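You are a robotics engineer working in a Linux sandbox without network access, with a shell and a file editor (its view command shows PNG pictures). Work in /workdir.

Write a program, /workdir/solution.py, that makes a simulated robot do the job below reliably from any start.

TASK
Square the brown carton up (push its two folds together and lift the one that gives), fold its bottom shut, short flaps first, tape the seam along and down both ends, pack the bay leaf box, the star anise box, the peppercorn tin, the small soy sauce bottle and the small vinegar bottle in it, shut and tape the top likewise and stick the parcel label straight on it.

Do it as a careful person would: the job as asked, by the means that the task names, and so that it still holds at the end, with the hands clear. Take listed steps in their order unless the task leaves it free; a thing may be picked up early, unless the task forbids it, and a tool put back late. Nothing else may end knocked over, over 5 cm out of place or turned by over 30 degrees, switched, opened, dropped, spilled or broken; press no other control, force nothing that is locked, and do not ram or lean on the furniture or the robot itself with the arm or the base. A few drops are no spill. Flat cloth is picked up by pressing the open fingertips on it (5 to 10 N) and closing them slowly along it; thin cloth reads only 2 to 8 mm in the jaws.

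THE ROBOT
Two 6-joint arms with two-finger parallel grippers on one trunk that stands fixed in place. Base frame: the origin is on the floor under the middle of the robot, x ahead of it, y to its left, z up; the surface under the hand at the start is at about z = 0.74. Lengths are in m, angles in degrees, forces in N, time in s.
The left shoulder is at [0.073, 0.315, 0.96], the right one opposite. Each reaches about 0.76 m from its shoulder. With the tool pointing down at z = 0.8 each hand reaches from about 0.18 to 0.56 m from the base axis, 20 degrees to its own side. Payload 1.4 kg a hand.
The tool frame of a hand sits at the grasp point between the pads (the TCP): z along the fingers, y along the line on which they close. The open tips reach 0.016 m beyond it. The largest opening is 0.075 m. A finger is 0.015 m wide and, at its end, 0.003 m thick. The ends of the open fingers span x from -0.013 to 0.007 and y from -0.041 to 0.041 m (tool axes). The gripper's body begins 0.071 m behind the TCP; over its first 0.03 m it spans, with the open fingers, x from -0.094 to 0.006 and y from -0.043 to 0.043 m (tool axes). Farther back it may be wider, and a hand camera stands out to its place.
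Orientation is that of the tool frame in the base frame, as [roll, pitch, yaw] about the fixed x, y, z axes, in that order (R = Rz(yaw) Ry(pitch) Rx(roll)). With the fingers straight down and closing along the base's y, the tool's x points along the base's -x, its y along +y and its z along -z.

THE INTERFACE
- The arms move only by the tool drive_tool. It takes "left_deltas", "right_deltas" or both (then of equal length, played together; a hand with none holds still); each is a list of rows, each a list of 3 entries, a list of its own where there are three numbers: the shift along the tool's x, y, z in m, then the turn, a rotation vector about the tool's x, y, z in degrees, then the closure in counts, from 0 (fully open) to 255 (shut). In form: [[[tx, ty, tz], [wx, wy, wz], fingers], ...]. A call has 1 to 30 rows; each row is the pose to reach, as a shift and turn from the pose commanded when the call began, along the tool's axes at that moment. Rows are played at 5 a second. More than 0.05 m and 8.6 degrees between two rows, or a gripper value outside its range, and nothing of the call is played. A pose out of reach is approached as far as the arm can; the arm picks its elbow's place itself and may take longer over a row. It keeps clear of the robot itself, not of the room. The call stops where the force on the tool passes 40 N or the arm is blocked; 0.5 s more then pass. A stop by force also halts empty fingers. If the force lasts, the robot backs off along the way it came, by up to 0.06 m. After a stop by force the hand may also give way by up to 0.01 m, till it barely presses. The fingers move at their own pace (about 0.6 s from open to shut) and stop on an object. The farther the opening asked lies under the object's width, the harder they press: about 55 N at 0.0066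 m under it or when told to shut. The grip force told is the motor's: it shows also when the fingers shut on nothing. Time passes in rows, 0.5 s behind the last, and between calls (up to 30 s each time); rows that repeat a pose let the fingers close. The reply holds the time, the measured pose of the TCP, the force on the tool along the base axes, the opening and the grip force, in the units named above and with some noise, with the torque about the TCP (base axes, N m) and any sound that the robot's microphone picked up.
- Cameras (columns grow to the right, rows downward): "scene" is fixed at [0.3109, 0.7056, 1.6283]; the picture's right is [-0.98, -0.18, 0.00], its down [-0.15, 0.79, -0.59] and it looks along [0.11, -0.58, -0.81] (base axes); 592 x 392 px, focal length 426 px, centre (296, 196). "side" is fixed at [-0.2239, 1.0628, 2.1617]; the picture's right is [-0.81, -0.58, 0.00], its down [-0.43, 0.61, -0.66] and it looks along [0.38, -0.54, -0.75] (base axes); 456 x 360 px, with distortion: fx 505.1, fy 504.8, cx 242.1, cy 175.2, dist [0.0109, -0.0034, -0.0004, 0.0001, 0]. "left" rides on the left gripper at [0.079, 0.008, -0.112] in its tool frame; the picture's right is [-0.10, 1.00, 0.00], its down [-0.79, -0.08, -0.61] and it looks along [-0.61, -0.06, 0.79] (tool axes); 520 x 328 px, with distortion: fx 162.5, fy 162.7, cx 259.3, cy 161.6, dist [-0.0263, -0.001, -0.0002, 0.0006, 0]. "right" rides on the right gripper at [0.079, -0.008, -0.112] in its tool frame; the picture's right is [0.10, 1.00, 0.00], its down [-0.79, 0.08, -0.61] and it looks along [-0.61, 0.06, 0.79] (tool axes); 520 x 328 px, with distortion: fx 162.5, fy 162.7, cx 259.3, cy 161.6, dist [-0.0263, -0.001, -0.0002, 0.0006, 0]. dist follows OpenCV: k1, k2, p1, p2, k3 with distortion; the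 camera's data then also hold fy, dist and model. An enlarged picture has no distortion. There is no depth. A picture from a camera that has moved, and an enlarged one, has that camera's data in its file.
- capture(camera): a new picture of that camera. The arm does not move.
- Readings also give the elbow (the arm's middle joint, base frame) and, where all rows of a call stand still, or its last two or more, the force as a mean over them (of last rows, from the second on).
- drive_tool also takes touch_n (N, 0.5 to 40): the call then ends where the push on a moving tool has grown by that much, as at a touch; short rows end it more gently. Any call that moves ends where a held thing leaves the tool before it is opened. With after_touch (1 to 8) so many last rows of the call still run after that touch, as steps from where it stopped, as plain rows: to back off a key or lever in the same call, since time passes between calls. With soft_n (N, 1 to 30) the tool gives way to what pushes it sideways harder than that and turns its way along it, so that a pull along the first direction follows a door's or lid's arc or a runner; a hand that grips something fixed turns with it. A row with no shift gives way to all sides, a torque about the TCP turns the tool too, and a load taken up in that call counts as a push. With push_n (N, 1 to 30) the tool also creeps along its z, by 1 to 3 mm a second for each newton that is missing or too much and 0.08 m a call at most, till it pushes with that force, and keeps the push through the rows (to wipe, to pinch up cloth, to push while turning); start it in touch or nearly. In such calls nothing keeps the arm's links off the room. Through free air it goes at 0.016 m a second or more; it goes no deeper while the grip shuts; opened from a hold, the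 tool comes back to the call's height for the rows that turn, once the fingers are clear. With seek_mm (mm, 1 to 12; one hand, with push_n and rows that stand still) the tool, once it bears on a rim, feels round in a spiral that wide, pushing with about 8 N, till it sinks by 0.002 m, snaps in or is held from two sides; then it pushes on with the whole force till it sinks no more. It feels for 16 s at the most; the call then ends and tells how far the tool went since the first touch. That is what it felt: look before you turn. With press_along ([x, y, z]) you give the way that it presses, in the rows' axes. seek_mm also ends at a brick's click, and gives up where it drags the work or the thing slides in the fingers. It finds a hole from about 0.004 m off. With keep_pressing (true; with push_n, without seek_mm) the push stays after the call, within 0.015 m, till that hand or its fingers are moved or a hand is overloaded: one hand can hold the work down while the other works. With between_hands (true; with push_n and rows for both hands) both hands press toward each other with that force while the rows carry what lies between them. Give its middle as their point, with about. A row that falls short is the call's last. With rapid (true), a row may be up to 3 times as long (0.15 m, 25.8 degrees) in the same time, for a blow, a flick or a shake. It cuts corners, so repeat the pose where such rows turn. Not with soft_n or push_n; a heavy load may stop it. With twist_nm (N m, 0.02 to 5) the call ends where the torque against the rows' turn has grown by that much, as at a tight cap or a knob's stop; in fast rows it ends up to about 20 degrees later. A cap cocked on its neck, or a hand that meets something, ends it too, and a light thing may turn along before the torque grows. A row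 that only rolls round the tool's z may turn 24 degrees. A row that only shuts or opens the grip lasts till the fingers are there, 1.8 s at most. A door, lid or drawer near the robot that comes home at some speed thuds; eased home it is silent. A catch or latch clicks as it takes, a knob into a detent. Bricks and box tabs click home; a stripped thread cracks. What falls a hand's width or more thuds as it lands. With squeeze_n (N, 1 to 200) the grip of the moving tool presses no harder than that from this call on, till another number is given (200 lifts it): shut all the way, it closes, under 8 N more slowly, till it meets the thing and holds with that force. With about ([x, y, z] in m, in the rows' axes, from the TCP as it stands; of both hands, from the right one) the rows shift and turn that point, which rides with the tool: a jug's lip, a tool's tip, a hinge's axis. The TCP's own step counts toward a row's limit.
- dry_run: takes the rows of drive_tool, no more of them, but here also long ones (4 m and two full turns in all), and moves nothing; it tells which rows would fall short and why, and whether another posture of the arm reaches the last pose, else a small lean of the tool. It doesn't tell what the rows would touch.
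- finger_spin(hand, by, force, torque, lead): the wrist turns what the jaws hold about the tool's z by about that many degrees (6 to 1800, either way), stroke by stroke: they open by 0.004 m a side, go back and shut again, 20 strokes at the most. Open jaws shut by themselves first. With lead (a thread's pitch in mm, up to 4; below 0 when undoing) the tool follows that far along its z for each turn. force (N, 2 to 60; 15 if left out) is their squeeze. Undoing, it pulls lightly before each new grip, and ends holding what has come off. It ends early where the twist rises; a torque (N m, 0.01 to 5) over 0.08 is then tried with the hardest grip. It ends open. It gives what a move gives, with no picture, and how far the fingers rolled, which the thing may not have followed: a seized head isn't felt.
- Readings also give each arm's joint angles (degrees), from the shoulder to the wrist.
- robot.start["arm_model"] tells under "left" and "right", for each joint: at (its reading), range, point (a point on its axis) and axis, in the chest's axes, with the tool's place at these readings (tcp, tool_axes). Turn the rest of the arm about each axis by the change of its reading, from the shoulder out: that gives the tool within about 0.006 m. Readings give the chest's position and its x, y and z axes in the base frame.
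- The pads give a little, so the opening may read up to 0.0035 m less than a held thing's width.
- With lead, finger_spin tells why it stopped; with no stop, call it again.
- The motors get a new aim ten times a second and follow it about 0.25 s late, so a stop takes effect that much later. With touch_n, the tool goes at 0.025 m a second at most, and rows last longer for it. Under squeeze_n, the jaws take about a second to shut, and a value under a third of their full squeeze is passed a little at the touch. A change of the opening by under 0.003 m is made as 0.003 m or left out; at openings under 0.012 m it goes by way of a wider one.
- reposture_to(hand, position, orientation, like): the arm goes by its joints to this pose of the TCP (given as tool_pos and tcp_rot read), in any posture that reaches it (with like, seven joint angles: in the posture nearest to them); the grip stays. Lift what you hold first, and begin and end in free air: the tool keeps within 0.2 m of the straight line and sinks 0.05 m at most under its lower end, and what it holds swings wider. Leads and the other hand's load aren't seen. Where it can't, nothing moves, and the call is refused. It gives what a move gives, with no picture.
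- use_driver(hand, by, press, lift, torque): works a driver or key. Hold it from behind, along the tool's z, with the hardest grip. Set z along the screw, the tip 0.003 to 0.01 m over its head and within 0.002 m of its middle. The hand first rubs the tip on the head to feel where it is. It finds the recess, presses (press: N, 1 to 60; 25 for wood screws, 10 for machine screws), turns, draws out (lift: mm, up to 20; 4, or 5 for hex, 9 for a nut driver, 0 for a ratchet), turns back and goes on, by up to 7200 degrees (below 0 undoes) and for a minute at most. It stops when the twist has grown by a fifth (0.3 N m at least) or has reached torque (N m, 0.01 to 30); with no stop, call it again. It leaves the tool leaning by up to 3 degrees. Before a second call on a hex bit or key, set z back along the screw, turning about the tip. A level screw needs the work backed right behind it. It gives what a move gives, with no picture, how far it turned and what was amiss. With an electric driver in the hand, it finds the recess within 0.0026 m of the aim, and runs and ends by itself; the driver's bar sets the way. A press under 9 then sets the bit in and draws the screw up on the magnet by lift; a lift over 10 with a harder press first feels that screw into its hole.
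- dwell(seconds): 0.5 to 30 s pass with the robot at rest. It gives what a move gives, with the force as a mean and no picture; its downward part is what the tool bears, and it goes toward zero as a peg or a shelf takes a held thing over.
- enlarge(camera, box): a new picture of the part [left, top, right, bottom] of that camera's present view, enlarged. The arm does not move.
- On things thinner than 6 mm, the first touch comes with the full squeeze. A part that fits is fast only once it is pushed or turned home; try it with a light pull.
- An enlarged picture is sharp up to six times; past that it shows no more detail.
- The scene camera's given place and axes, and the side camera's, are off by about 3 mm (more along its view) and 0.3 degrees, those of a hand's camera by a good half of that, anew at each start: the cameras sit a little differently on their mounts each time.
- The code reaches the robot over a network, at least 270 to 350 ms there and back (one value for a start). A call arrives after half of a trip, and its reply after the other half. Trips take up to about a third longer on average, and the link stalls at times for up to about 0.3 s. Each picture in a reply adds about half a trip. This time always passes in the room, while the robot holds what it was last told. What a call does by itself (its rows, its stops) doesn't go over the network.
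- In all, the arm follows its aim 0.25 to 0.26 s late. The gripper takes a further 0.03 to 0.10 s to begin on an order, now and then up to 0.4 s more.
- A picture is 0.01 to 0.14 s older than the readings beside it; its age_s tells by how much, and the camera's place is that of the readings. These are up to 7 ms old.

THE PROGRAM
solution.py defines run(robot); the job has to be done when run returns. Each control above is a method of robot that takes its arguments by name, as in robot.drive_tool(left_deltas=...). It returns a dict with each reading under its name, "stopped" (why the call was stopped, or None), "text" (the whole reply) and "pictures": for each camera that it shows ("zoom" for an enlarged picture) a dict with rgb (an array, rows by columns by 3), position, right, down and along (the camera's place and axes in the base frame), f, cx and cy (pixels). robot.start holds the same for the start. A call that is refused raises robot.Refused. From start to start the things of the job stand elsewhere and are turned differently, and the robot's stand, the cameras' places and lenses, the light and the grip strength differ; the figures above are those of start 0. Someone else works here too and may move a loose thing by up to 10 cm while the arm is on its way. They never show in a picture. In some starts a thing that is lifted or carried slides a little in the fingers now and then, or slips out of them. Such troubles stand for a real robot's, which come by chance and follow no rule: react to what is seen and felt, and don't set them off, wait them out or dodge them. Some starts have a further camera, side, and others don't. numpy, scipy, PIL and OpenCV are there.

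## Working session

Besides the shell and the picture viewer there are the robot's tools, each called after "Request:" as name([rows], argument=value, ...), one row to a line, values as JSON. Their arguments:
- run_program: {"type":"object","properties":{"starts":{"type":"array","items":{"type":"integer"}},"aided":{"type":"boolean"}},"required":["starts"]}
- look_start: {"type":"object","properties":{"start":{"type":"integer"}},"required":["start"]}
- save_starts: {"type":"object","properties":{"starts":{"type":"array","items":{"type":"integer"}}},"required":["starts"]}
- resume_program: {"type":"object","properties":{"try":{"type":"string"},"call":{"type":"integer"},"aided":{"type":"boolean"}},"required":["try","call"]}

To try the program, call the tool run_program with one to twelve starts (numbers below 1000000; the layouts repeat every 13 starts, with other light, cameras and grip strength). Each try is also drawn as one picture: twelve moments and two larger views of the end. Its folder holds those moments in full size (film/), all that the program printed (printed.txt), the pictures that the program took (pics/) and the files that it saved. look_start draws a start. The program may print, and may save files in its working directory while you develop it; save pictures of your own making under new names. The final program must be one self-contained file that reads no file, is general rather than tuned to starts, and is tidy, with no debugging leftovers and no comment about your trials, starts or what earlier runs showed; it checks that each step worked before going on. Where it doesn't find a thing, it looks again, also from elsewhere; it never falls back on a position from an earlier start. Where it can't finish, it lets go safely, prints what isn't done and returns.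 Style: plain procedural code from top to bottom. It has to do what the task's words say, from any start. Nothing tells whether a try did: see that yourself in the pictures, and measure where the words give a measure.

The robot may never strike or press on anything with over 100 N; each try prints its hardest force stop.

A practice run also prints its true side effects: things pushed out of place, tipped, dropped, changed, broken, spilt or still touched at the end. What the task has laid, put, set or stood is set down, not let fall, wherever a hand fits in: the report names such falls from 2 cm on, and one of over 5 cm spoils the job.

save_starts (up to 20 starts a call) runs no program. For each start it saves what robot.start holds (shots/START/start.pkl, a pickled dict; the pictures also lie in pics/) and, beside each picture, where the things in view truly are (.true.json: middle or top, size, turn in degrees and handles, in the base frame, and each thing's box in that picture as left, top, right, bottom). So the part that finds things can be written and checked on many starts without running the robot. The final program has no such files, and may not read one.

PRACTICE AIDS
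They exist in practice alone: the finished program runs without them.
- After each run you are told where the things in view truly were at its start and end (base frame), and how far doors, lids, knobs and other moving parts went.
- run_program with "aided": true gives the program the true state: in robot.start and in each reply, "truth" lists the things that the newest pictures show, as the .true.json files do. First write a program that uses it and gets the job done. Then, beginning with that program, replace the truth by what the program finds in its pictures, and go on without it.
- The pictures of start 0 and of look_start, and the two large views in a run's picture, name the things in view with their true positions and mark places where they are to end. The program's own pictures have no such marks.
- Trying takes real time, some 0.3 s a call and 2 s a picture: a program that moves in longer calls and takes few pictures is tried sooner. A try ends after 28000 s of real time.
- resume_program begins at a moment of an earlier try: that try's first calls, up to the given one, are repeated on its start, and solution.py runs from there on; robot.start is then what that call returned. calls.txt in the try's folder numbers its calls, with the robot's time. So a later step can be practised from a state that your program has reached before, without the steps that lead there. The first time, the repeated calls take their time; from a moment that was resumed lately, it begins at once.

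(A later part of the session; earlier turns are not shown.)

```bash
cd /workdir; cat new/i_open.py new/f_shapes.py new/z_run.py
```

```text
# ---------------------------------------------------------------- squaring the carton up and standing it up

FOLD_AXES = {"left": aim([0.3, -0.9, -1], [0, 1, -0.9]), "right": aim([0.3, 0.65, -1], [0, 1, 0.65])}


def beside_fold(hand, y, z):
    return S["things"]["carton"] @ tip_at([-0.02, y, z], FOLD_AXES[hand])


def feel_table():
    """Rests the shut fingertips on the table beside both folds, and puts the arms' measure right by it; returns how high the tips read."""
    outside = {"left": 0.135, "right": -0.287}
    for _ in range(4):
        for hand in ("right", "left"):
            travel(hand, beside_fold(hand, outside[hand], 0.045), room(), 0.0)
        if look_again("carton"):
            break
    for z in (-0.012, -0.022, -0.032):
        together({hand: [beside_fold(hand, outside[hand], z)] for hand in HANDS}, 0.008)
        if all(tip_of(hand)[2] > TABLE + z + 0.008 for hand in HANDS):
            break
    together({hand: [beside_fold(hand, outside[hand], tip_of(hand)[2] - TABLE - 0.006)] for hand in HANDS}, 0.008)
    log("  touched", z, *[mm(tip_height(here(hand)) - TABLE) for hand in HANDS])  #dbg
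    solve_flaws(*S["survey"], [(hand, read_pose(hand), TABLE) for hand in HANDS])
    S["told"] = {hand: truly(hand, S["sent"][hand]) for hand in HANDS}
    pictures = [dict(picture, T=camera_pose(picture)) for picture in S["last seen in"]]
    S["things"]["carton"] = search("carton", pictures, S["things"]["carton"][:3, 3], 0.02)[0]
    return {hand: tip_of(hand)[2] - TABLE for hand in HANDS}


def break_fold(ground, height):
    """Pushes the folds together, the right one at a height, and lifts that one; tells how it went and where both tools met the folds."""
    C, z = S["things"]["carton"], ground["right"] + height
    across = C[:3, 1]
    together({"left": [beside_fold("left", 0.13, ground["left"] + 0.002), beside_fold("left", 0.109, ground["left"] - 0.002)],
              "right": [beside_fold("right", -0.276, z + 0.002)]}, 0.008)
    for forward_step in (0.002, 0.002, 0.002, 0.024):
        go("right", moved(told("right"), forward_step * across + UP * (TABLE + z - tip_of("right")[2])), step=0.005)
    L, R = here("left"), here("right")
    span = (tip_of("left") - tip_of("right")) @ across
    log("  at folds", *[mm(apply(inv(C), tip_of(hand))) for hand in HANDS], "want", mm(z), "span", mm(span))  #dbg
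    outcome = "over" if span < 0.362 else "stiff"
    if outcome == "stiff":
        together({"left": [pushing("left", L, -6 * across - 2 * UP)], "right": [pushing("right", R, 6 * across)]}, 0.006)
    for force in (10, 14, 18, 23, 28) if outcome == "stiff" else ():
        together({"left": [pushing("left", L, -0.9 * force * across - 2 * UP)], "right": [pushing("right", moved(R, 0.05 * UP), force * across)]}, 0.008)
        shift = tip_of("right") - apply(R, TIP)
        log("  force", force, mm(shift), truth_line())  #dbg
        if shift @ across > 0.3 * shift[2] + 0.018:
            outcome = "over"
            break
        if shift[2] > 0.06:
            return "open", L, R
    together({"left": [pushing("left", L, -3 * across), L, beside_fold("left", 0.135, 0.02)],
              "right": [moved(R, 0.02 * UP * (outcome == "over")), beside_fold("right", -0.287, 0.025)]}, 0.008)
    return outcome, L, R


def square_up():
    """Opens the flat carton and leans it far over the other way until its creases keep it square."""
    ground, height = feel_table(), 0.007
    for _ in range(8):
        outcome, L, R = break_fold(ground, height)
        if outcome == "open":
            break
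        height += 0.0015 if outcome == "stiff" else -0.002
        look_again("carton")
    else:
        raise Trouble("the carton does not open")
    C = S["things"]["carton"]
    ahead, across = C[:3, 0], C[:3, 1]

    def arc(a):
        shift = 0.15 * (1 - cos(a)) * across + (0.15 * sin(a) - 0.005 - 0.012 * min(a / 90, 1)) * UP
        return pose(R[:3, 3] + shift, rot(ahead, 0.3 * min(a, 70)) @ R[:3, :3])

    angles = np.linspace(math.degrees(math.asin(min((tip_of("right")[2] - TABLE) / 0.15, 0.9))), 122, 28)
    play({"right": [pushing("right", arc(a), max(3, 8 - a / 20) * rot(ahead, -0.6 * min(a, 40)) @ across) for a in angles],
          "left": [pushing("left", tip_at(apply(L, TIP), rot(ahead, -np.clip(a - 60, 0, 12)) @ L[:3, :3]), -4 * across - 3 * UP) for a in angles]})
    log("  over", mm(tip_of("right") - apply(arc(angles[-1]), TIP)), truth_line("over"))  #dbg
    for _ in range(4):
        wait(30)
    play({"right": [arc(a) for a in range(115, 50, -6)], "left": [moved(here("left"), 0.003 * k * (across + 1.5 * UP)) for k in range(11)]})
    S["upper"], S["lower"] = dict(OPEN), dict(OPEN)
    S["things"]["carton"] = tipped(apply(C, [0, (inv(C) @ L @ pose(TIP))[1, 3] - 0.113, 0])[:2], yaw_of(C), 0)


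def stand_up(closed):
    """Hooks the lying carton's highest flap, tips the carton onto its other end and stands it where its flaps can be folded."""
    find_carton()
    B, W = S["things"]["carton"], folding_place(closed)
    options = [(along, slant, flip, tilt) for along in (-0.03, 0, 0.03, 0.06) for slant in (0, 15, 30, 45, 60) for flip in (1, -1) for tilt in (20, 30, 40)]

    def carton(tip, hooked):
        pivot = B[:2, 3] + B[:2, :2] @ [0, 0] - B[:2, 2] * (closed - closed * cos(tip) + ON_SIDE * sin(tip))
        share = np.clip((tip - hooked) / (90 - hooked), 0, 1)
        share = share * share * (3 - 2 * share)
        yaw = math.degrees(math.atan2(-B[1, 2], -B[0, 2]))
        return tipped(pivot + share * (W[:2, 3] - pivot), yaw + share * (yaw_of(W) - yaw), tip, 0.012 * min(1, 5 * share), closed)

    choices = []
    for hand in HANDS:
        s, blocks = -SIDE[hand], room("carton")
        loose = np.array([flap_grip("far", 0, s * along, s * slant, flip, 0.014, tilt) for along, slant, flip, tilt in options])
        tight = np.array([flap_grip("far", 0, s * along, s * slant, flip, 0.014) for along, slant, flip, _ in options])
        score = np.min([ease(hand, T, blocks + carton_blocks(B, S["upper"], S["lower"], ["far"]), (), 0.05) for T in (B @ loose, backed(B @ loose, 0.06))]
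                       + [ease(hand, carton(tip, 30) @ tight, blocks) for tip in (45, 60, 75, 90)], 0)
        choices += [(min(room_left, 0.8) - option[3] / 150 - abs(option[0]) * 2 - option[1] / 400, hand, option, room_left) for option, room_left in zip(options, score)]
    _, hand, (along, slant, flip, tilt), score = max(choices)
    log("  stand-up", hand, along, slant, flip, tilt, round(score, 2))  #dbg

    def grip(tip):
        return carton(tip, tilt) @ flap_grip("far", 0, -SIDE[hand] * along, -SIDE[hand] * slant, flip, 0.014, max(tilt - tip, 0))

    travel(OTHER[hand], rest_pose(OTHER[hand]), room())
    travel(hand, backed(grip(0), 0.06), room(), 0.05)
    settle(hand, backed(grip(0), 0.06))
    go(hand, told(hand) @ pose([0, 0, 0.06]), step=0.012)
    log("  at flap", mm(tip_of(hand) - apply(grip(0), TIP)), truth_line("at flap"))  #dbg
    for tip in range(10, tilt + 1, 10):
        S["opening"][hand] = 0.012 + 0.04 * sin(tilt - tip) / cos(tilt - tip)
        go(hand, grip(tip - 5), grip(tip), step=0.012)
    log("  hooked", truth_line("hooked"))  #dbg
    jaws(hand, 0.0, squeeze_n=20)
    if not 0.0015 < width(hand) < 0.006:
        raise Trouble("the carton's flap was missed")
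    play({hand: [grip(tip) for tip in np.linspace(tilt, 90, 22)[1:]]})
    go(hand, moved(told(hand), -0.014 * UP), step=0.004)
    jaws(hand, 0.03)
    go(hand, backed(told(hand), 0.055), step=0.02)
    S["things"]["carton"] = W
    log("  stood", truth_line("stood"))  #dbg


# ---------------------------------------------------------------- the shapes of carton and tape gun

HALF = np.array([0.075, 0.11, 0.0505])
CARD, FLAP, SHORT_FLAP = 0.0035, 0.076, 0.0735
FLAPS = {"left": Y, "right": -Y, "far": X, "near": -X}
OPEN = dict.fromkeys(FLAPS, 0.0)
SHUT = dict.fromkeys(FLAPS, 90.0)
ON_FLAPS, ON_SIDE, ON_BOTTOM = HALF[2] + FLAP, HALF[0] + CARD, HALF[2] + CARD


def flap_frame(name, angle, end=1):
    """A frame on a flap's hinge, in the carton's frame: x along the hinge, y out of the flap's outer face, z toward its free edge."""
    out, up = FLAPS[name], end * UP
    z, y = cos(angle) * up - sin(angle) * out, cos(angle) * out + sin(angle) * up
    return pose(out * HALF + up * (HALF[2] - CARD * (name in HANDS)), np.column_stack([np.cross(y, z), y, z]))


def panels(upper, lower):
    """The walls and flaps of the squared carton, by name, each as a frame and two corners."""
    parts = {}
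    for name in FLAPS:
        wide, long, inset = (HALF[0], SHORT_FLAP, CARD) if name in HANDS else (HALF[1], FLAP, 0)
        parts[name + " wall"] = flap_frame(name, 0), [-wide, 0, 2 * (inset - HALF[2])], [wide, CARD, 0]
        parts[name] = flap_frame(name, upper[name]), [0.003 - wide, 0, 0], [wide - 0.003, CARD, long]
        parts[name + " below"] = flap_frame(name, lower[name], -1), [0.003 - wide, 0, 0], [wide - 0.003, CARD, long]
    return parts


def carton_blocks(B, upper, lower, but=()):
    return [block(B @ F, low, high) for name, (F, low, high) in panels(upper, lower).items() if name not in but]


def flap_grip(name, angle, along, slant, flip, deep, tilt=0.0):
    """The tool's pose, in the carton's frame, for pinching a flap with fingers that slant along its free edge."""
    R = rot(X, -tilt) @ aim([-sin(slant), 0, -cos(slant)], flip * Y)
    return flap_frame(name, angle) @ pose([along, CARD / 2, FLAP - deep], R)


def tipped(xy, yaw, tip, lift=0.0, closed=ON_FLAPS):
    """The carton resting on the table, from lying with its upper flaps toward the robot (tip 0) to standing (tip 90)."""
    return pose([*xy, TABLE + closed * sin(tip) + ON_SIDE * cos(tip) + lift], rot(UP, yaw) @ rot(Y, tip - 90))


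ROLLER, ROLLER_RADIUS = np.array([0.1415, -0.0505, 0.0]), 0.012
GUN_WEIGHT, GUN_MIDDLE, GUN_LYING = 4.0, np.array([0.02, 0.0, 0.0]), TABLE + 0.029
GUN_BALLS = np.vstack([beads([-0.14, -0.017, 0], [-0.04, -0.017, 0], 0.017), [[*(HUB + 0.027 * rot(UP, a)[0]), 0.029] for a in range(0, 360, 60)],
                       beads(ROLLER - 0.017 * UP, ROLLER + 0.017 * UP, ROLLER_RADIUS, n=3), beads([0.105, -0.025, -0.011], [0.105, -0.025, 0.011], 0.018, n=2)])
CARRYING = pose([-0.066, -0.017, -0.003], leaning(0, 30))
WORKING = pose([-0.066, -0.017, -0.003], leaning(0, 10, 180))


def gun_blocks(G):
    return [block(G, [-0.1535, -0.028, -0.018], [-0.026, -0.006, 0.018]), block(G, [-0.03, -0.045, -0.029], [0.092, 0.063, 0.029]),
            block(G, [0.09, -0.063, -0.029], [0.154, -0.01, 0.029])]


def rolling(y, z, slope):
    """The gun, in the carton's frame, with its roller over the seam at y and z and its handle rising at a slope toward +y."""
    R = rot(UP, -90) @ rot(Y, slope) @ rot(X, 90)
    return pose([0, y, z] - R @ ROLLER, R)


# ---------------------------------------------------------------- the job

STEPS = [
    ("look at the table", survey),
    ("lay the tape gun ready", park_gun),
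    ("square the carton up", square_up),
    ("stand the carton on its top flaps", lambda: stand_up(ON_FLAPS)),
]


def let_go():
    pass


def run(robot):
    begin(robot)
    for n, (what, step) in enumerate(STEPS):
        if skip(n):  #dbg
            continue  #dbg
        try:
            step()
        except (Trouble, robot.Refused) as trouble:
            failed(trouble)  #dbg
            print(f"Stopped: {trouble}. Not done: " + "; ".join(what for what, _ in STEPS[n:]) + ".")
            let_go()
            return
        checkpoint(n)  #dbg
    print("The carton is packed, taped and labelled.")
```

```bash
cd /workdir; cat new/b_arm.py new/g_room.py new/h_gun.py new/j_flaps.py
```

```text
# ---------------------------------------------------------------- the arms and the room they need

JOINTS = [0, 1, 3, 4, 5, 6]
STIFFNESS = np.array([80.0, 80, 80, 10, 10, 10])
TIP = np.array([-0.003, 0.0, 0.016])
WRIST = np.array([-0.044, 0.0, -0.1663])
UPPER, FORE, KNEE, NECK = 0.264, 0.245, 0.06, 0.0741
READ, ARM = {}, {}


def load_arms(start):
    """READ holds the arms as their motors tell them, ARM as they truly are once they have been measured."""
    chest = pose(start["chest position"], np.array(start["chest axes"], float).T)
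    for hand in HANDS:
        model = start["arm_model"][hand]
        low, high = np.array(model["range"], float)[JOINTS].T
        READ[hand] = dict(
            side=SIDE[hand], at=np.array(model["at"], float)[JOINTS], low=low, high=high, off=np.zeros(6), seat=pose(),
            point=apply(chest, np.array(model["point"])[JOINTS]), axis=unit(np.array(model["axis"])[JOINTS]) @ chest[:3, :3].T,
            tool=chest @ pose(model["tcp"], Rot.from_matrix(np.array(model["tool_axes"], float).T).as_matrix()))
        ARM[hand] = dict(READ[hand], mount=pose())


def forward(arm, q):
    """Tool poses, joint points and joint axes for one set of joint angles or for many."""
    turns = np.asarray(q, float) + arm["off"] - arm["at"]
    T, points, axes = arm["seat"] + np.zeros(turns.shape[:-1] + (4, 4)), [], []
    for j, (point, axis) in enumerate(zip(arm["point"], arm["axis"])):
        points.append(T[..., :3, :3] @ point + T[..., :3, 3])
        axes.append(T[..., :3, :3] @ axis)
        R = rot(axis, turns[..., j])
        T = T @ pose(point - R @ point, R)
    return T @ arm["tool"], np.stack(points, -2), np.stack(axes, -2)


def postures(arm, T):
    """Joint angles, their distance from the joints' ends and balls that fill the links, for many tool poses."""
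    T = inv(arm["seat"]) @ T
    R, foot = T[:, :3, :3], np.r_[arm["point"][0, :2], arm["point"][1, 2]]
    wrist = T[:, :3, 3] + R @ WRIST
    h = np.arctan2(wrist[:, 1] - foot[1], wrist[:, 0] - foot[0])
    out, across = np.column_stack([np.cos(h), np.sin(h), 0 * h]), np.column_stack([-np.sin(h), np.cos(h), 0 * h])
    yaw = np.arcsin(np.clip((R[:, :, 2] * across).sum(1), -1, 1))
    pitch = np.arctan2(-R[:, 2, 2], (R[:, :, 2] * out).sum(1))

    def slope(angle):
        return out * np.sin(angle)[:, None] + UP * np.cos(angle)[:, None]

    top, shoulder = slope(pitch), foot + 0.02 * out
    roll = np.arctan2((R[:, :, 1] * top).sum(1), -(R[:, :, 0] * top).sum(1))
    joint4 = wrist - NECK * slope(pitch + math.pi / 2)
    r, z, fore = ((joint4 - shoulder) * out).sum(1), joint4[:, 2] - foot[2], math.hypot(FORE, KNEE)
    bend = np.arccos(np.clip((r ** 2 + z ** 2 - UPPER ** 2 - fore ** 2) / (2 * UPPER * fore), -1, 1))
    lean = np.arctan2(r, z) - np.arctan2(fore * np.sin(bend), UPPER + fore * np.cos(bend))
    third, side = bend + math.atan2(KNEE, FORE), arm["side"]
    q = np.degrees(np.column_stack([-side * h, lean, third, pitch - lean - third + math.pi / 2, math.pi / 2 + side * yaw, -side * roll])) - arm["off"]
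    room = np.minimum(np.minimum(q - arm["low"], arm["high"] - q).min(1), q[:, 2] - 30)
    elbow = shoulder + UPPER * slope(lean)
    knee = elbow + KNEE * slope(lean + third - math.pi / 2)
    links = [wrist + 0.045 * top, wrist + 0.065 * top, joint4 + 0.012 * across, joint4 - 0.012 * across, (joint4 + wrist) / 2 + 0.02 * top, elbow]
    links += [joint4 + s * (knee - joint4) for s in np.linspace(0.15, 1, 6)]
    return q, room, apply(arm["seat"], np.stack(links, 1))


LINK_RADII = np.array([0.036, 0.036, 0.04, 0.04, 0.033, 0.055] + [0.037] * 6)


def inverse(arm, T):
    return postures(arm, T[None])[0][0]


def heading(hand, p):
    d = np.asarray(p, float) - ARM[hand]["point"][0]
    return math.degrees(math.atan2(d[1], d[0]))


def beads(a, b, radius, end_radius=None, n=None):
    """A row of balls (x, y, z, radius) from one point to another."""
    n = n or max(2, math.ceil(np.linalg.norm(np.subtract(b, a)) / max(radius, 0.012)) + 1)
    return np.column_stack([np.linspace(a, b, n), np.linspace(radius, end_radius or radius, n)])


def hand_balls(opening):
    """Balls that fill the gripper and its camera, in the tool frame."""
    parts = []
    for side in (-1, 1):
        y = side * opening / 2
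        parts.append(beads([0.003, y + side * 0.002, 0.014], [-0.005, y + side * 0.013, -0.062], 0.002, 0.012, 7))
        parts.append(beads([-0.009, y + side * 0.002, 0.014], [-0.076, y + side * 0.013, -0.062], 0.002, 0.012, 8))
        parts.append(beads([-0.016, y + side * 0.007, -0.02], [-0.04, y + side * 0.013, -0.062], 0.007, 0.012, 3))
    parts += [beads([x, -0.031, -0.086], [x, 0.031, -0.086], 0.016, n=4) for x in (-0.008, -0.044, -0.080)]
    parts += [beads([-0.044, 0, -0.115], [-0.044, 0, -0.17], 0.033), beads([0.0, 0, -0.125], [0.06, 0, -0.12], 0.008, n=5), [[0.085, 0, -0.119, 0.021]]]
    return np.vstack(parts)


def carried(T, balls):
    return np.column_stack([apply(T, balls[:, :3]), balls[:, 3:]])


def outline(hand, T):
    """A few big balls round a hand and its forearm, for the other hand to keep off."""
    own = np.array([[-0.006, 0, -0.002, 0.018], [-0.02, 0, -0.035, 0.032], [-0.044, 0, -0.08, 0.06], [-0.044, 0, -0.14, 0.038],
                    [0.03, 0, -0.122, 0.02], [0.085, 0, -0.119, 0.022]])
    return np.vstack([carried(T, own), np.column_stack([postures(ARM[hand], T[None])[2][0], LINK_RADII])])


def block(T, low, high):
    """A box between two corners in frame T, as the inverse of its middle's pose and its half sizes."""
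    low, high = np.asarray(low, float), np.asarray(high, float)
    return inv(T @ pose((low + high) / 2)).astype(np.float32), (np.abs(high - low) / 2).astype(np.float32)


TRUNK = [block(pose(), [-0.15, -0.45, 0.86], [0.15, 0.45, 0.9]), block(pose(), [-0.06, -0.05, 0.9], [0.06, 0.05, 1.8])]


def gaps(points, blocks):
    """Distances from points to the nearest block, below zero inside it."""
    flat = points.reshape(-1, 3).T.astype(np.float32)
    least = np.ones(flat.shape[1], np.float32)
    for back, half in blocks:
        d = np.abs(back[:3, :3] @ flat + back[:3, 3:]) - half[:, None]
        least = np.minimum(least, np.sqrt((np.maximum(d, 0) ** 2).sum(0)) + np.minimum(d.max(0), 0))
    return least.reshape(points.shape[:-1])


def ease(hand, T, blocks, balls=(), opening=0.0, load=None, spare=0.02, touch=0.022):
    """How freely an arm takes each of many tool poses: 1 with room to spare, 0 at a joint's end or a touch.

    The fingertips may come as near as they like, by the measure of touch; load holds balls for what is in the hand."""
    q, room, links = postures(ARM[hand], T)
    score = np.minimum(np.minimum(room / 14, 0.55 + room / 90), 1)
    fit = np.flatnonzero(score > -0.5)
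    own = hand_balls(opening)
    radii = own[:, 3] - np.clip(touch - 0.25 * np.hypot(own[:, 0] - TIP[0], own[:, 2] - TIP[2]), 0, 1)
    if load is not None:
        own, radii = np.vstack([own, load]), np.r_[radii, load[:, 3]]
    middles = np.concatenate([T[fit, None, :3, 3] + own[:, :3] @ T[fit, :3, :3].transpose(0, 2, 1), links[fit]], 1)
    clear = (gaps(middles, list(blocks) + TRUNK) - np.r_[radii, LINK_RADII]).min(1)
    for ball in balls:
        clear = np.minimum(clear, (np.linalg.norm(middles - ball[:3], axis=2) - np.r_[own[:, 3], LINK_RADII]).min(1) - ball[3] - 0.005)
    score[fit] = np.minimum(score[fit], clear / spare)
    return score


def attitudes(ahead):
    """Tool axes spread evenly over what a wrist can do when its arm points along a heading."""
    ways = [(0, 0)] + [(h, tilt) for tilt in range(12, 97, 12) for h in np.linspace(-180, 180, round(30 * sin(tilt)), endpoint=False) if -tilt * cos(h) < 25]
    return np.concatenate([leaning(ahead + h, tilt, h + np.arange(-120.0, 121, 15)) for h, tilt in ways])


def sweep(hand, stops, R, point, wish, opening):
    """Tool poses, with axes out of R, that take a point of the hand through stops (place, blocks, balls) with much room and little turning."""
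    offsets = np.einsum("nij,nj->ni", R, point)
    flat = R.reshape(len(R), 9).astype(np.float32)
    turn = np.degrees(np.arccos(np.clip((flat @ flat.T - 1) / 2, -1, 1)))
    step = (turn / 60) ** 2 + turn / 150 + 50 * (turn > 32)
    total, came, scores = 0, [], []
    for i, (place, blocks, balls) in enumerate(stops):
        scores.append(ease(hand, pose(place - offsets, R), blocks, balls, opening, spare=0.035))
        if i:
            came.append((total[:, None] + step).argmin(0))
            total = (total[:, None] + step).min(0)
        total = total + 4 * (1 - scores[-1]) ** 2 + 20 * (scores[-1] < 0) + wish(i)
    picks = [total.argmin()]
    for back in came[::-1]:
        picks.insert(0, back[picks[0]])
    return [pose(stop[0] - offsets[k], R[k]) for stop, k in zip(stops, picks)], min(score[k] for score, k in zip(scores, picks))


def passage(hand, A, B, blocks, balls, opening, load):
    """Tool poses from A to B along a curve of joint angles that keeps clear of everything, and the least room on the way."""
    arm = ARM[hand]
    qa, qb = inverse(arm, A), inverse(arm, B)

    def curves(bends, n):
        s = np.linspace(0, 1, n)[None, :, None]
        return qa + s * (qb - qa) + sum(np.sin((k + 1) * math.pi * s) * bends[:, None, k] for k in range(3))

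    def judge(bends, n=24):
        q = curves(bends, n)
        T = forward(arm, q)[0]
        score = ease(hand, T.reshape(-1, 4, 4), blocks, balls, opening, load, 0.04, 0.0).reshape(len(bends), n)
        P = T[..., :3, 3]
        want = np.minimum(1, np.minimum(*[np.maximum(score[:, [i]], 0) + np.linalg.norm(P - P[:, [i]], axis=2) / 0.07 for i in (0, -1)]))
        lack = np.maximum(want - score, 0)
        steps = np.linalg.norm(np.diff(P, axis=1), axis=2) + np.linalg.norm(np.diff(q, axis=1), axis=2) / 500
        return 3 * (lack ** 2).sum(1) + 3 * lack.max(1) + n * (steps ** 2).sum(1), lack.max(1), score[:, 1:-1].min(1)

    dice, best = np.random.default_rng(0), np.zeros((3, 6))
    cost, lack, room = (v[0] for v in judge(best[None]))
    for turn in range(24):
        if lack < min(0.05 * (turn + 1), 0.45):
            break
        spread = np.outer([1, 0.4, 0.15], [14, 18, 22, 25, 20, 20]) * 0.75 ** (turn % 8)
        bends = best + spread * dice.normal(size=(48, 3, 6)) * dice.uniform(0.2, 1.3, (48, 1, 1))
        costs, lacks, rooms = judge(bends)
        k = costs.argmin()
        if costs[k] < cost:
            best, cost, lack, room = bends[k], costs[k], lacks[k], rooms[k]
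    T = forward(arm, curves(best[None], 200)[0])[0]
    turns = Rot.from_matrix(T[1:, :3, :3] @ T[:-1, :3, :3].transpose(0, 2, 1)).magnitude()
    way = np.r_[0, np.cumsum(np.maximum(np.linalg.norm(np.diff(T[:, :3, 3], axis=0), axis=1) / 0.035, turns / 0.125))]
    s = np.linspace(0, 1, math.ceil(way[-1]) + 3)[1:-1]
    return list(T[np.searchsorted(way, way[-1] * (s - 0.06 * np.sin(2 * math.pi * s)))]) + [B], room


# ---------------------------------------------------------------- the room

def room(*but):
    """Blocks that fill what stands in the room, except for the things named; a flap's name leaves out that flap."""
    things, (near, right) = S["things"], S["edges"]
    blocks = [block(pose(), [near, -1.2, 0.6], [1.2, 1.2, TABLE]), block(things["board"], [-0.212, 0, -0.1], [0.212, 0.305, 0.003]),
              block(pose(), [near + 0.1, right - 0.06, 0], [1.2, -2, 2]), block(pose(), [near + 0.1, right + 1.33, 0], [1.2, 2, 2]),
              block(things["feeder"], [-0.06, -0.028, -0.075], [0.06, 0.085, -0.001])]
    if "label" not in but and "label" in things:
        blocks.append(block(things["label"], [-0.038, -0.057, -0.002], [0.038, 0, 0]))
    if "gun" not in but and "gun" in things:
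        blocks += gun_blocks(things["gun"])
    if "carton" not in but and S["upper"]:
        blocks += carton_blocks(things["carton"], S["upper"], S["lower"], but)
    elif "carton" not in but:
        blocks.append(block(things["carton"], [-0.127, -0.26, 0], [0.127, 0.11, 0.008]))
    return blocks + [block(things[name], -good["size"] / 2, good["size"] / 2) for name, good in GOODS.items() if name in things and name not in but]


def glance(place, radius=0.2, hands=HANDS):
    """Pictures of a place from the fixed cameras and from those hands that see it."""
    pictures = [look(camera, place, radius) for camera in S["whole"]]
    for hand in hands:
        lens = here(hand) @ pose(LENS)
        if unit(place - lens[:3, 3]) @ lens[:3, :3] @ [-0.61, 0, 0.79] > 0.55:
            pictures.append(look(hand))
    return pictures


def search(name, pictures, near=None, within=0.13):
    """A thing's pose and whether it shows clearly; it is sought near a place if one is given."""
    low, high = ((0.25, -0.7), (0.8, 0.75)) if near is None else (near[:2] - within, near[:2] + within)
    if name == "carton":
        T, score = find_flat(pictures, np.maximum(low, (0.3, -0.15)), np.minimum(high, (0.66, 0.4)))
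    elif name == "board":
        T, score = find(pictures, BOARD_PROBES, TABLE + 0.005, (0.52, -0.3), (0.85, 0.25), np.arange(-18, 19, 6), 0.02, BOARD)
    elif name == "gun":
        T, score = find(pictures, GUN_PROBES, GUN_LYING, low, high, np.arange(-180, 180, 15), 0.02)
    elif name == "label":
        T, score = find(pictures, np.vstack([LABEL_PROBES, weighed(FEEDER_PROBES, 0.3)]), TABLE + 0.075, low, high, np.arange(-140, -39, 10), 0.016)
    elif name == "tray":
        T, score = find(pictures, TRAY_PROBES, TABLE + 0.012, low, high, np.arange(0, 180, 10), 0.02)
    else:
        good = GOODS[name]
        T, score = find(pictures, good["probes"], TABLE + 0.004 + good["size"][2] / 2, low, high,
                        [0] if good["round"] else np.arange(-180, 180, 15), 0.008 if good["round"] else 0.012)
    log("  seen", name, T[:3, 3], round(yaw_of(T)), round(score, 2), true_miss(name, T))  #dbg
    return T, score > 0.4


def find_all(pictures):
    things = S["things"]
    for name in ["carton", "board", "gun", "label", "tray", *GOODS]:
        near = things["tray"][:3, 3] if name in GOODS else None
        things[name], clear = search(name, pictures, near, 0.15)
        if not clear:
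            things[name], clear = search(name, glance(things[name][:3, 3], 0.3) + pictures, near, 0.2)
        if not clear:
            raise Trouble(f"the {name} is not to be seen")
    things["feeder"] = things["label"]
    S["edges"] = table_edges(pictures)


def survey():
    open_cameras()
    pictures, rows = measure_arms()
    S.update(survey=([{key: picture[key] for key in ("camera", "given", "read")} for picture in pictures], rows), upper=None, lower=None)
    for hand in HANDS:
        travel(hand, rest_pose(hand), [block(pose(), [0.2, -1, 0.6], [1.2, 1, 0.85])])
    pictures += [look(camera, np.array([0.48, y, TABLE]), 0.22) for camera in S["whole"] for y in (-0.35, 0.0, 0.4)] + [look(hand) for hand in HANDS]
    find_all(pictures)


def look_again(name, hands=HANDS):
    """Finds a thing anew near where it was last seen; tells whether it has stayed there."""
    before, pictures = S["things"][name], []
    for radius in (0.25 if name == "carton" else 0.2, 0.33):
        pictures += glance(before[:3, 3], radius, hands)
        T, clear = search(name, pictures, before[:3, 3])
        if clear:
            S["things"][name], S["last seen in"] = T, pictures
            distance, angle = apart(before, T)
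            return distance < 0.02 and angle < 12
    raise Trouble(f"the {name} is not to be seen")


def best_grip(hand, grips, stops, opening, flaw=0, **options):
    """Of many tool poses in a thing's frame, the one with most room at all stops (the thing's pose, blocks, balls), and that room."""
    score = np.min([ease(hand, T @ grips, blocks, balls, opening, **options) for T, blocks, balls in stops], 0)
    k = (score - flaw).argmax()
    return k, score[k]


# ---------------------------------------------------------------- taking the tape gun and laying it down

def take_gun(grip):
    """Grips the lying gun by its handle and lifts it; returns where it lay."""
    for _ in range(4):
        travel("right", backed(S["things"]["gun"] @ grip, 0.085), room(), 0.06)
        if not look_again("gun", ["right"]):
            continue
        T = S["things"]["gun"] @ grip
        go("right", backed(T, 0.04), step=0.02)
        settle("right", backed(T, 0.04))
        go("right", told("right") @ pose([0, 0, 0.04]), step=0.015)
        jaws("right", 0.0, squeeze_n=200)
        if 0.018 < width("right") < 0.026:
            G = S["things"].pop("gun")
            S["load"]["right"], S["weight"]["right"] = carried(inv(grip), GUN_BALLS), (GUN_WEIGHT, apply(inv(grip), GUN_MIDDLE))
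            log("  gun grip", mm((inv(G) @ here("right"))[:3, 3] - grip[:3, 3]), rotvec(T[:3, :3].T @ here("right")[:3, :3]).round(1), width("right"))  #dbg
            S["told"]["right"] = T
            go("right", moved(T, 0.01 * UP), moved(T, 0.05 * UP), step=0.015)
            return G
        jaws("right", 0.06)
        go("right", backed(T, 0.085))
    raise Trouble("the tape gun could not be gripped")


def lay_gun(G, grip):
    T = G @ grip
    travel("right", moved(T, 0.05 * UP), room())
    go("right", moved(T, 0.012 * UP), step=0.015)
    settle("right", moved(T, 0.012 * UP), 1)
    S["load"]["right"], S["weight"]["right"] = None, (0, NONE)
    go("right", moved(told("right"), -0.014 * UP), step=0.004)
    jaws("right", 0.06)
    go("right", backed(told("right"), 0.08), step=0.02)
    S["things"]["gun"] = G


def parking_place():
    """A place out of the way where the gun lies so that it can be gripped both for carrying and for work."""
    (near, right), C = S["edges"], S["things"]["carton"]
    G = flat_poses(lattice((near + 0.02, right + 0.05), (0.6, 0.0), 0.02, np.arange(-180, 180, 10)), GUN_LYING)
    balls = G[:, None, :3, 3] + GUN_BALLS[:, :3] @ G[:, :3, :3].transpose(0, 2, 1)
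    hub, blocks = G[:, :3, 3] + G[:, :3, :3] @ HUB, room("gun")
    clear = (gaps(balls, blocks[1:] + [block(C, [-0.18, -0.4, 0], [0.14, 0.11, 0.1])]) - GUN_BALLS[:, 3]).min(1)
    aside = np.linalg.norm(balls[..., :2] - [0.46, C[1, 3] - 0.08], axis=2).min(1)
    inside = np.minimum(hub[:, 0] - near, hub[:, 1] - right - 0.02)
    score = np.minimum(np.minimum(clear / 0.035, (inside - 0.03) / 0.04), 1)
    G, score, aside, inside = (v[score > min(0.3, score.max() - 0.1)] for v in (G, score, aside, inside))
    for T in (G @ CARRYING, G @ WORKING, backed(G @ WORKING, 0.085)):
        score = np.minimum(score, ease("right", T, blocks, (), 0.06) / 0.8)
    k = (score + np.minimum(aside, 0.42) / 0.3 + inside).argmax()
    log("  parking", G[k, :2, 3], round(yaw_of(G[k])), "score", score[k].round(2), "aside", aside[k].round(2))  #dbg
    return G[k]


def park_gun():
    S["gun's home"] = take_gun(CARRYING)
    lay_gun(parking_place(), CARRYING)


def return_gun():
    take_gun(CARRYING)
    lay_gun(S["gun's home"], CARRYING)


# ---------------------------------------------------------------- folding the flaps

SHORT_GRIPS = {hand: flap_grip(hand, 0, 0, -30 * SIDE[hand], SIDE[hand], 0.015) for hand in HANDS}
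PAD_GAP = 0.04


def pad_pose(hand, angle, off=0.001):
    """The tool, in the carton's frame, with the pad of its outer finger on the short flap of its side."""
    s = SIDE[hand]
    lean = np.interp(angle, [95, 145], [22, 8]) if hand == "left" else 34
    R = aim([0.13, -s * sin(lean), -cos(lean)], Y)
    place = apply(flap_frame(hand, angle), [-0.028 * s, CARD + off, np.interp(angle, [90, 140], [0.053, 0.043])])
    return tip_at(place, R, TIP + s * PAD_GAP / 2 * Y)


def corner_grip(name, angle, slant):
    """The left hand, in the carton's frame, pinching a long flap at its left corner."""
    s = 1 if name == "near" else -1
    return flap_grip(name, angle, 0.092 * s, slant * s, -s, 0.02)


def best_place(needs, height, yaws, *but):
    """Where the standing carton leaves most room for tool poses in its frame, each as (hand, pose, opening, load); also that room."""
    near, blocks = S["edges"][0], room("carton", *but)
    B = flat_poses(lattice((0.34, -0.16), (0.55, 0.21), 0.0125, yaws), TABLE + height)
    rim = np.vstack([np.linspace([s * 0.08, -0.115, 0], [s * 0.08, 0.115, 0], 7) for s in (-1, 0, 1)]) + (0.012 - height) * UP
    rim = B[:, None, :3, 3] + rim @ B[:, :3, :3].transpose(0, 2, 1)
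    score = np.minimum((rim[..., 0].min(1) - near) / 0.025, np.minimum(gaps(rim, blocks[1:]).min(1) / 0.04, 1))
    total = score.copy()
    for hand, T, opening, load in needs:
        B, score, total = (v[score >= min(0.15, score.max())] for v in (B, score, total))
        own = ease(hand, B @ T, blocks, (), opening, load)
        score, total = np.minimum(score, own), total + own
    k = (score + 0.5 * total / (1 + len(needs))).argmax()
    log("  place", B[k, :2, 3], round(yaw_of(B[k])), "score", score[k].round(2))  #dbg
    return B[k], score[k]


def folding_needs(slant):
    needs = [(hand, T, PAD_GAP, None) for hand in HANDS for T in (SHORT_GRIPS[hand], backed(SHORT_GRIPS[hand], 0.055), pad_pose(hand, 0), pad_pose(hand, 98))]
    needs += [("left", corner_grip(name, angle, slant), 0.004, None) for name in ("far", "near") for angle in (78, 0, 45)]
    return needs + [("left", pad_pose("left", 150), PAD_GAP, None), ("left", backed(corner_grip("near", 0, slant), 0.05), 0.04, None)]


def folding_place(height):
    places = {slant: best_place(folding_needs(slant), height, np.arange(-10, 46, 5)) for slant in (80, 70)}
    S["slant"] = max(places, key=lambda slant: places[slant][1] + slant / 100)
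    return places[S["slant"]][0]
```

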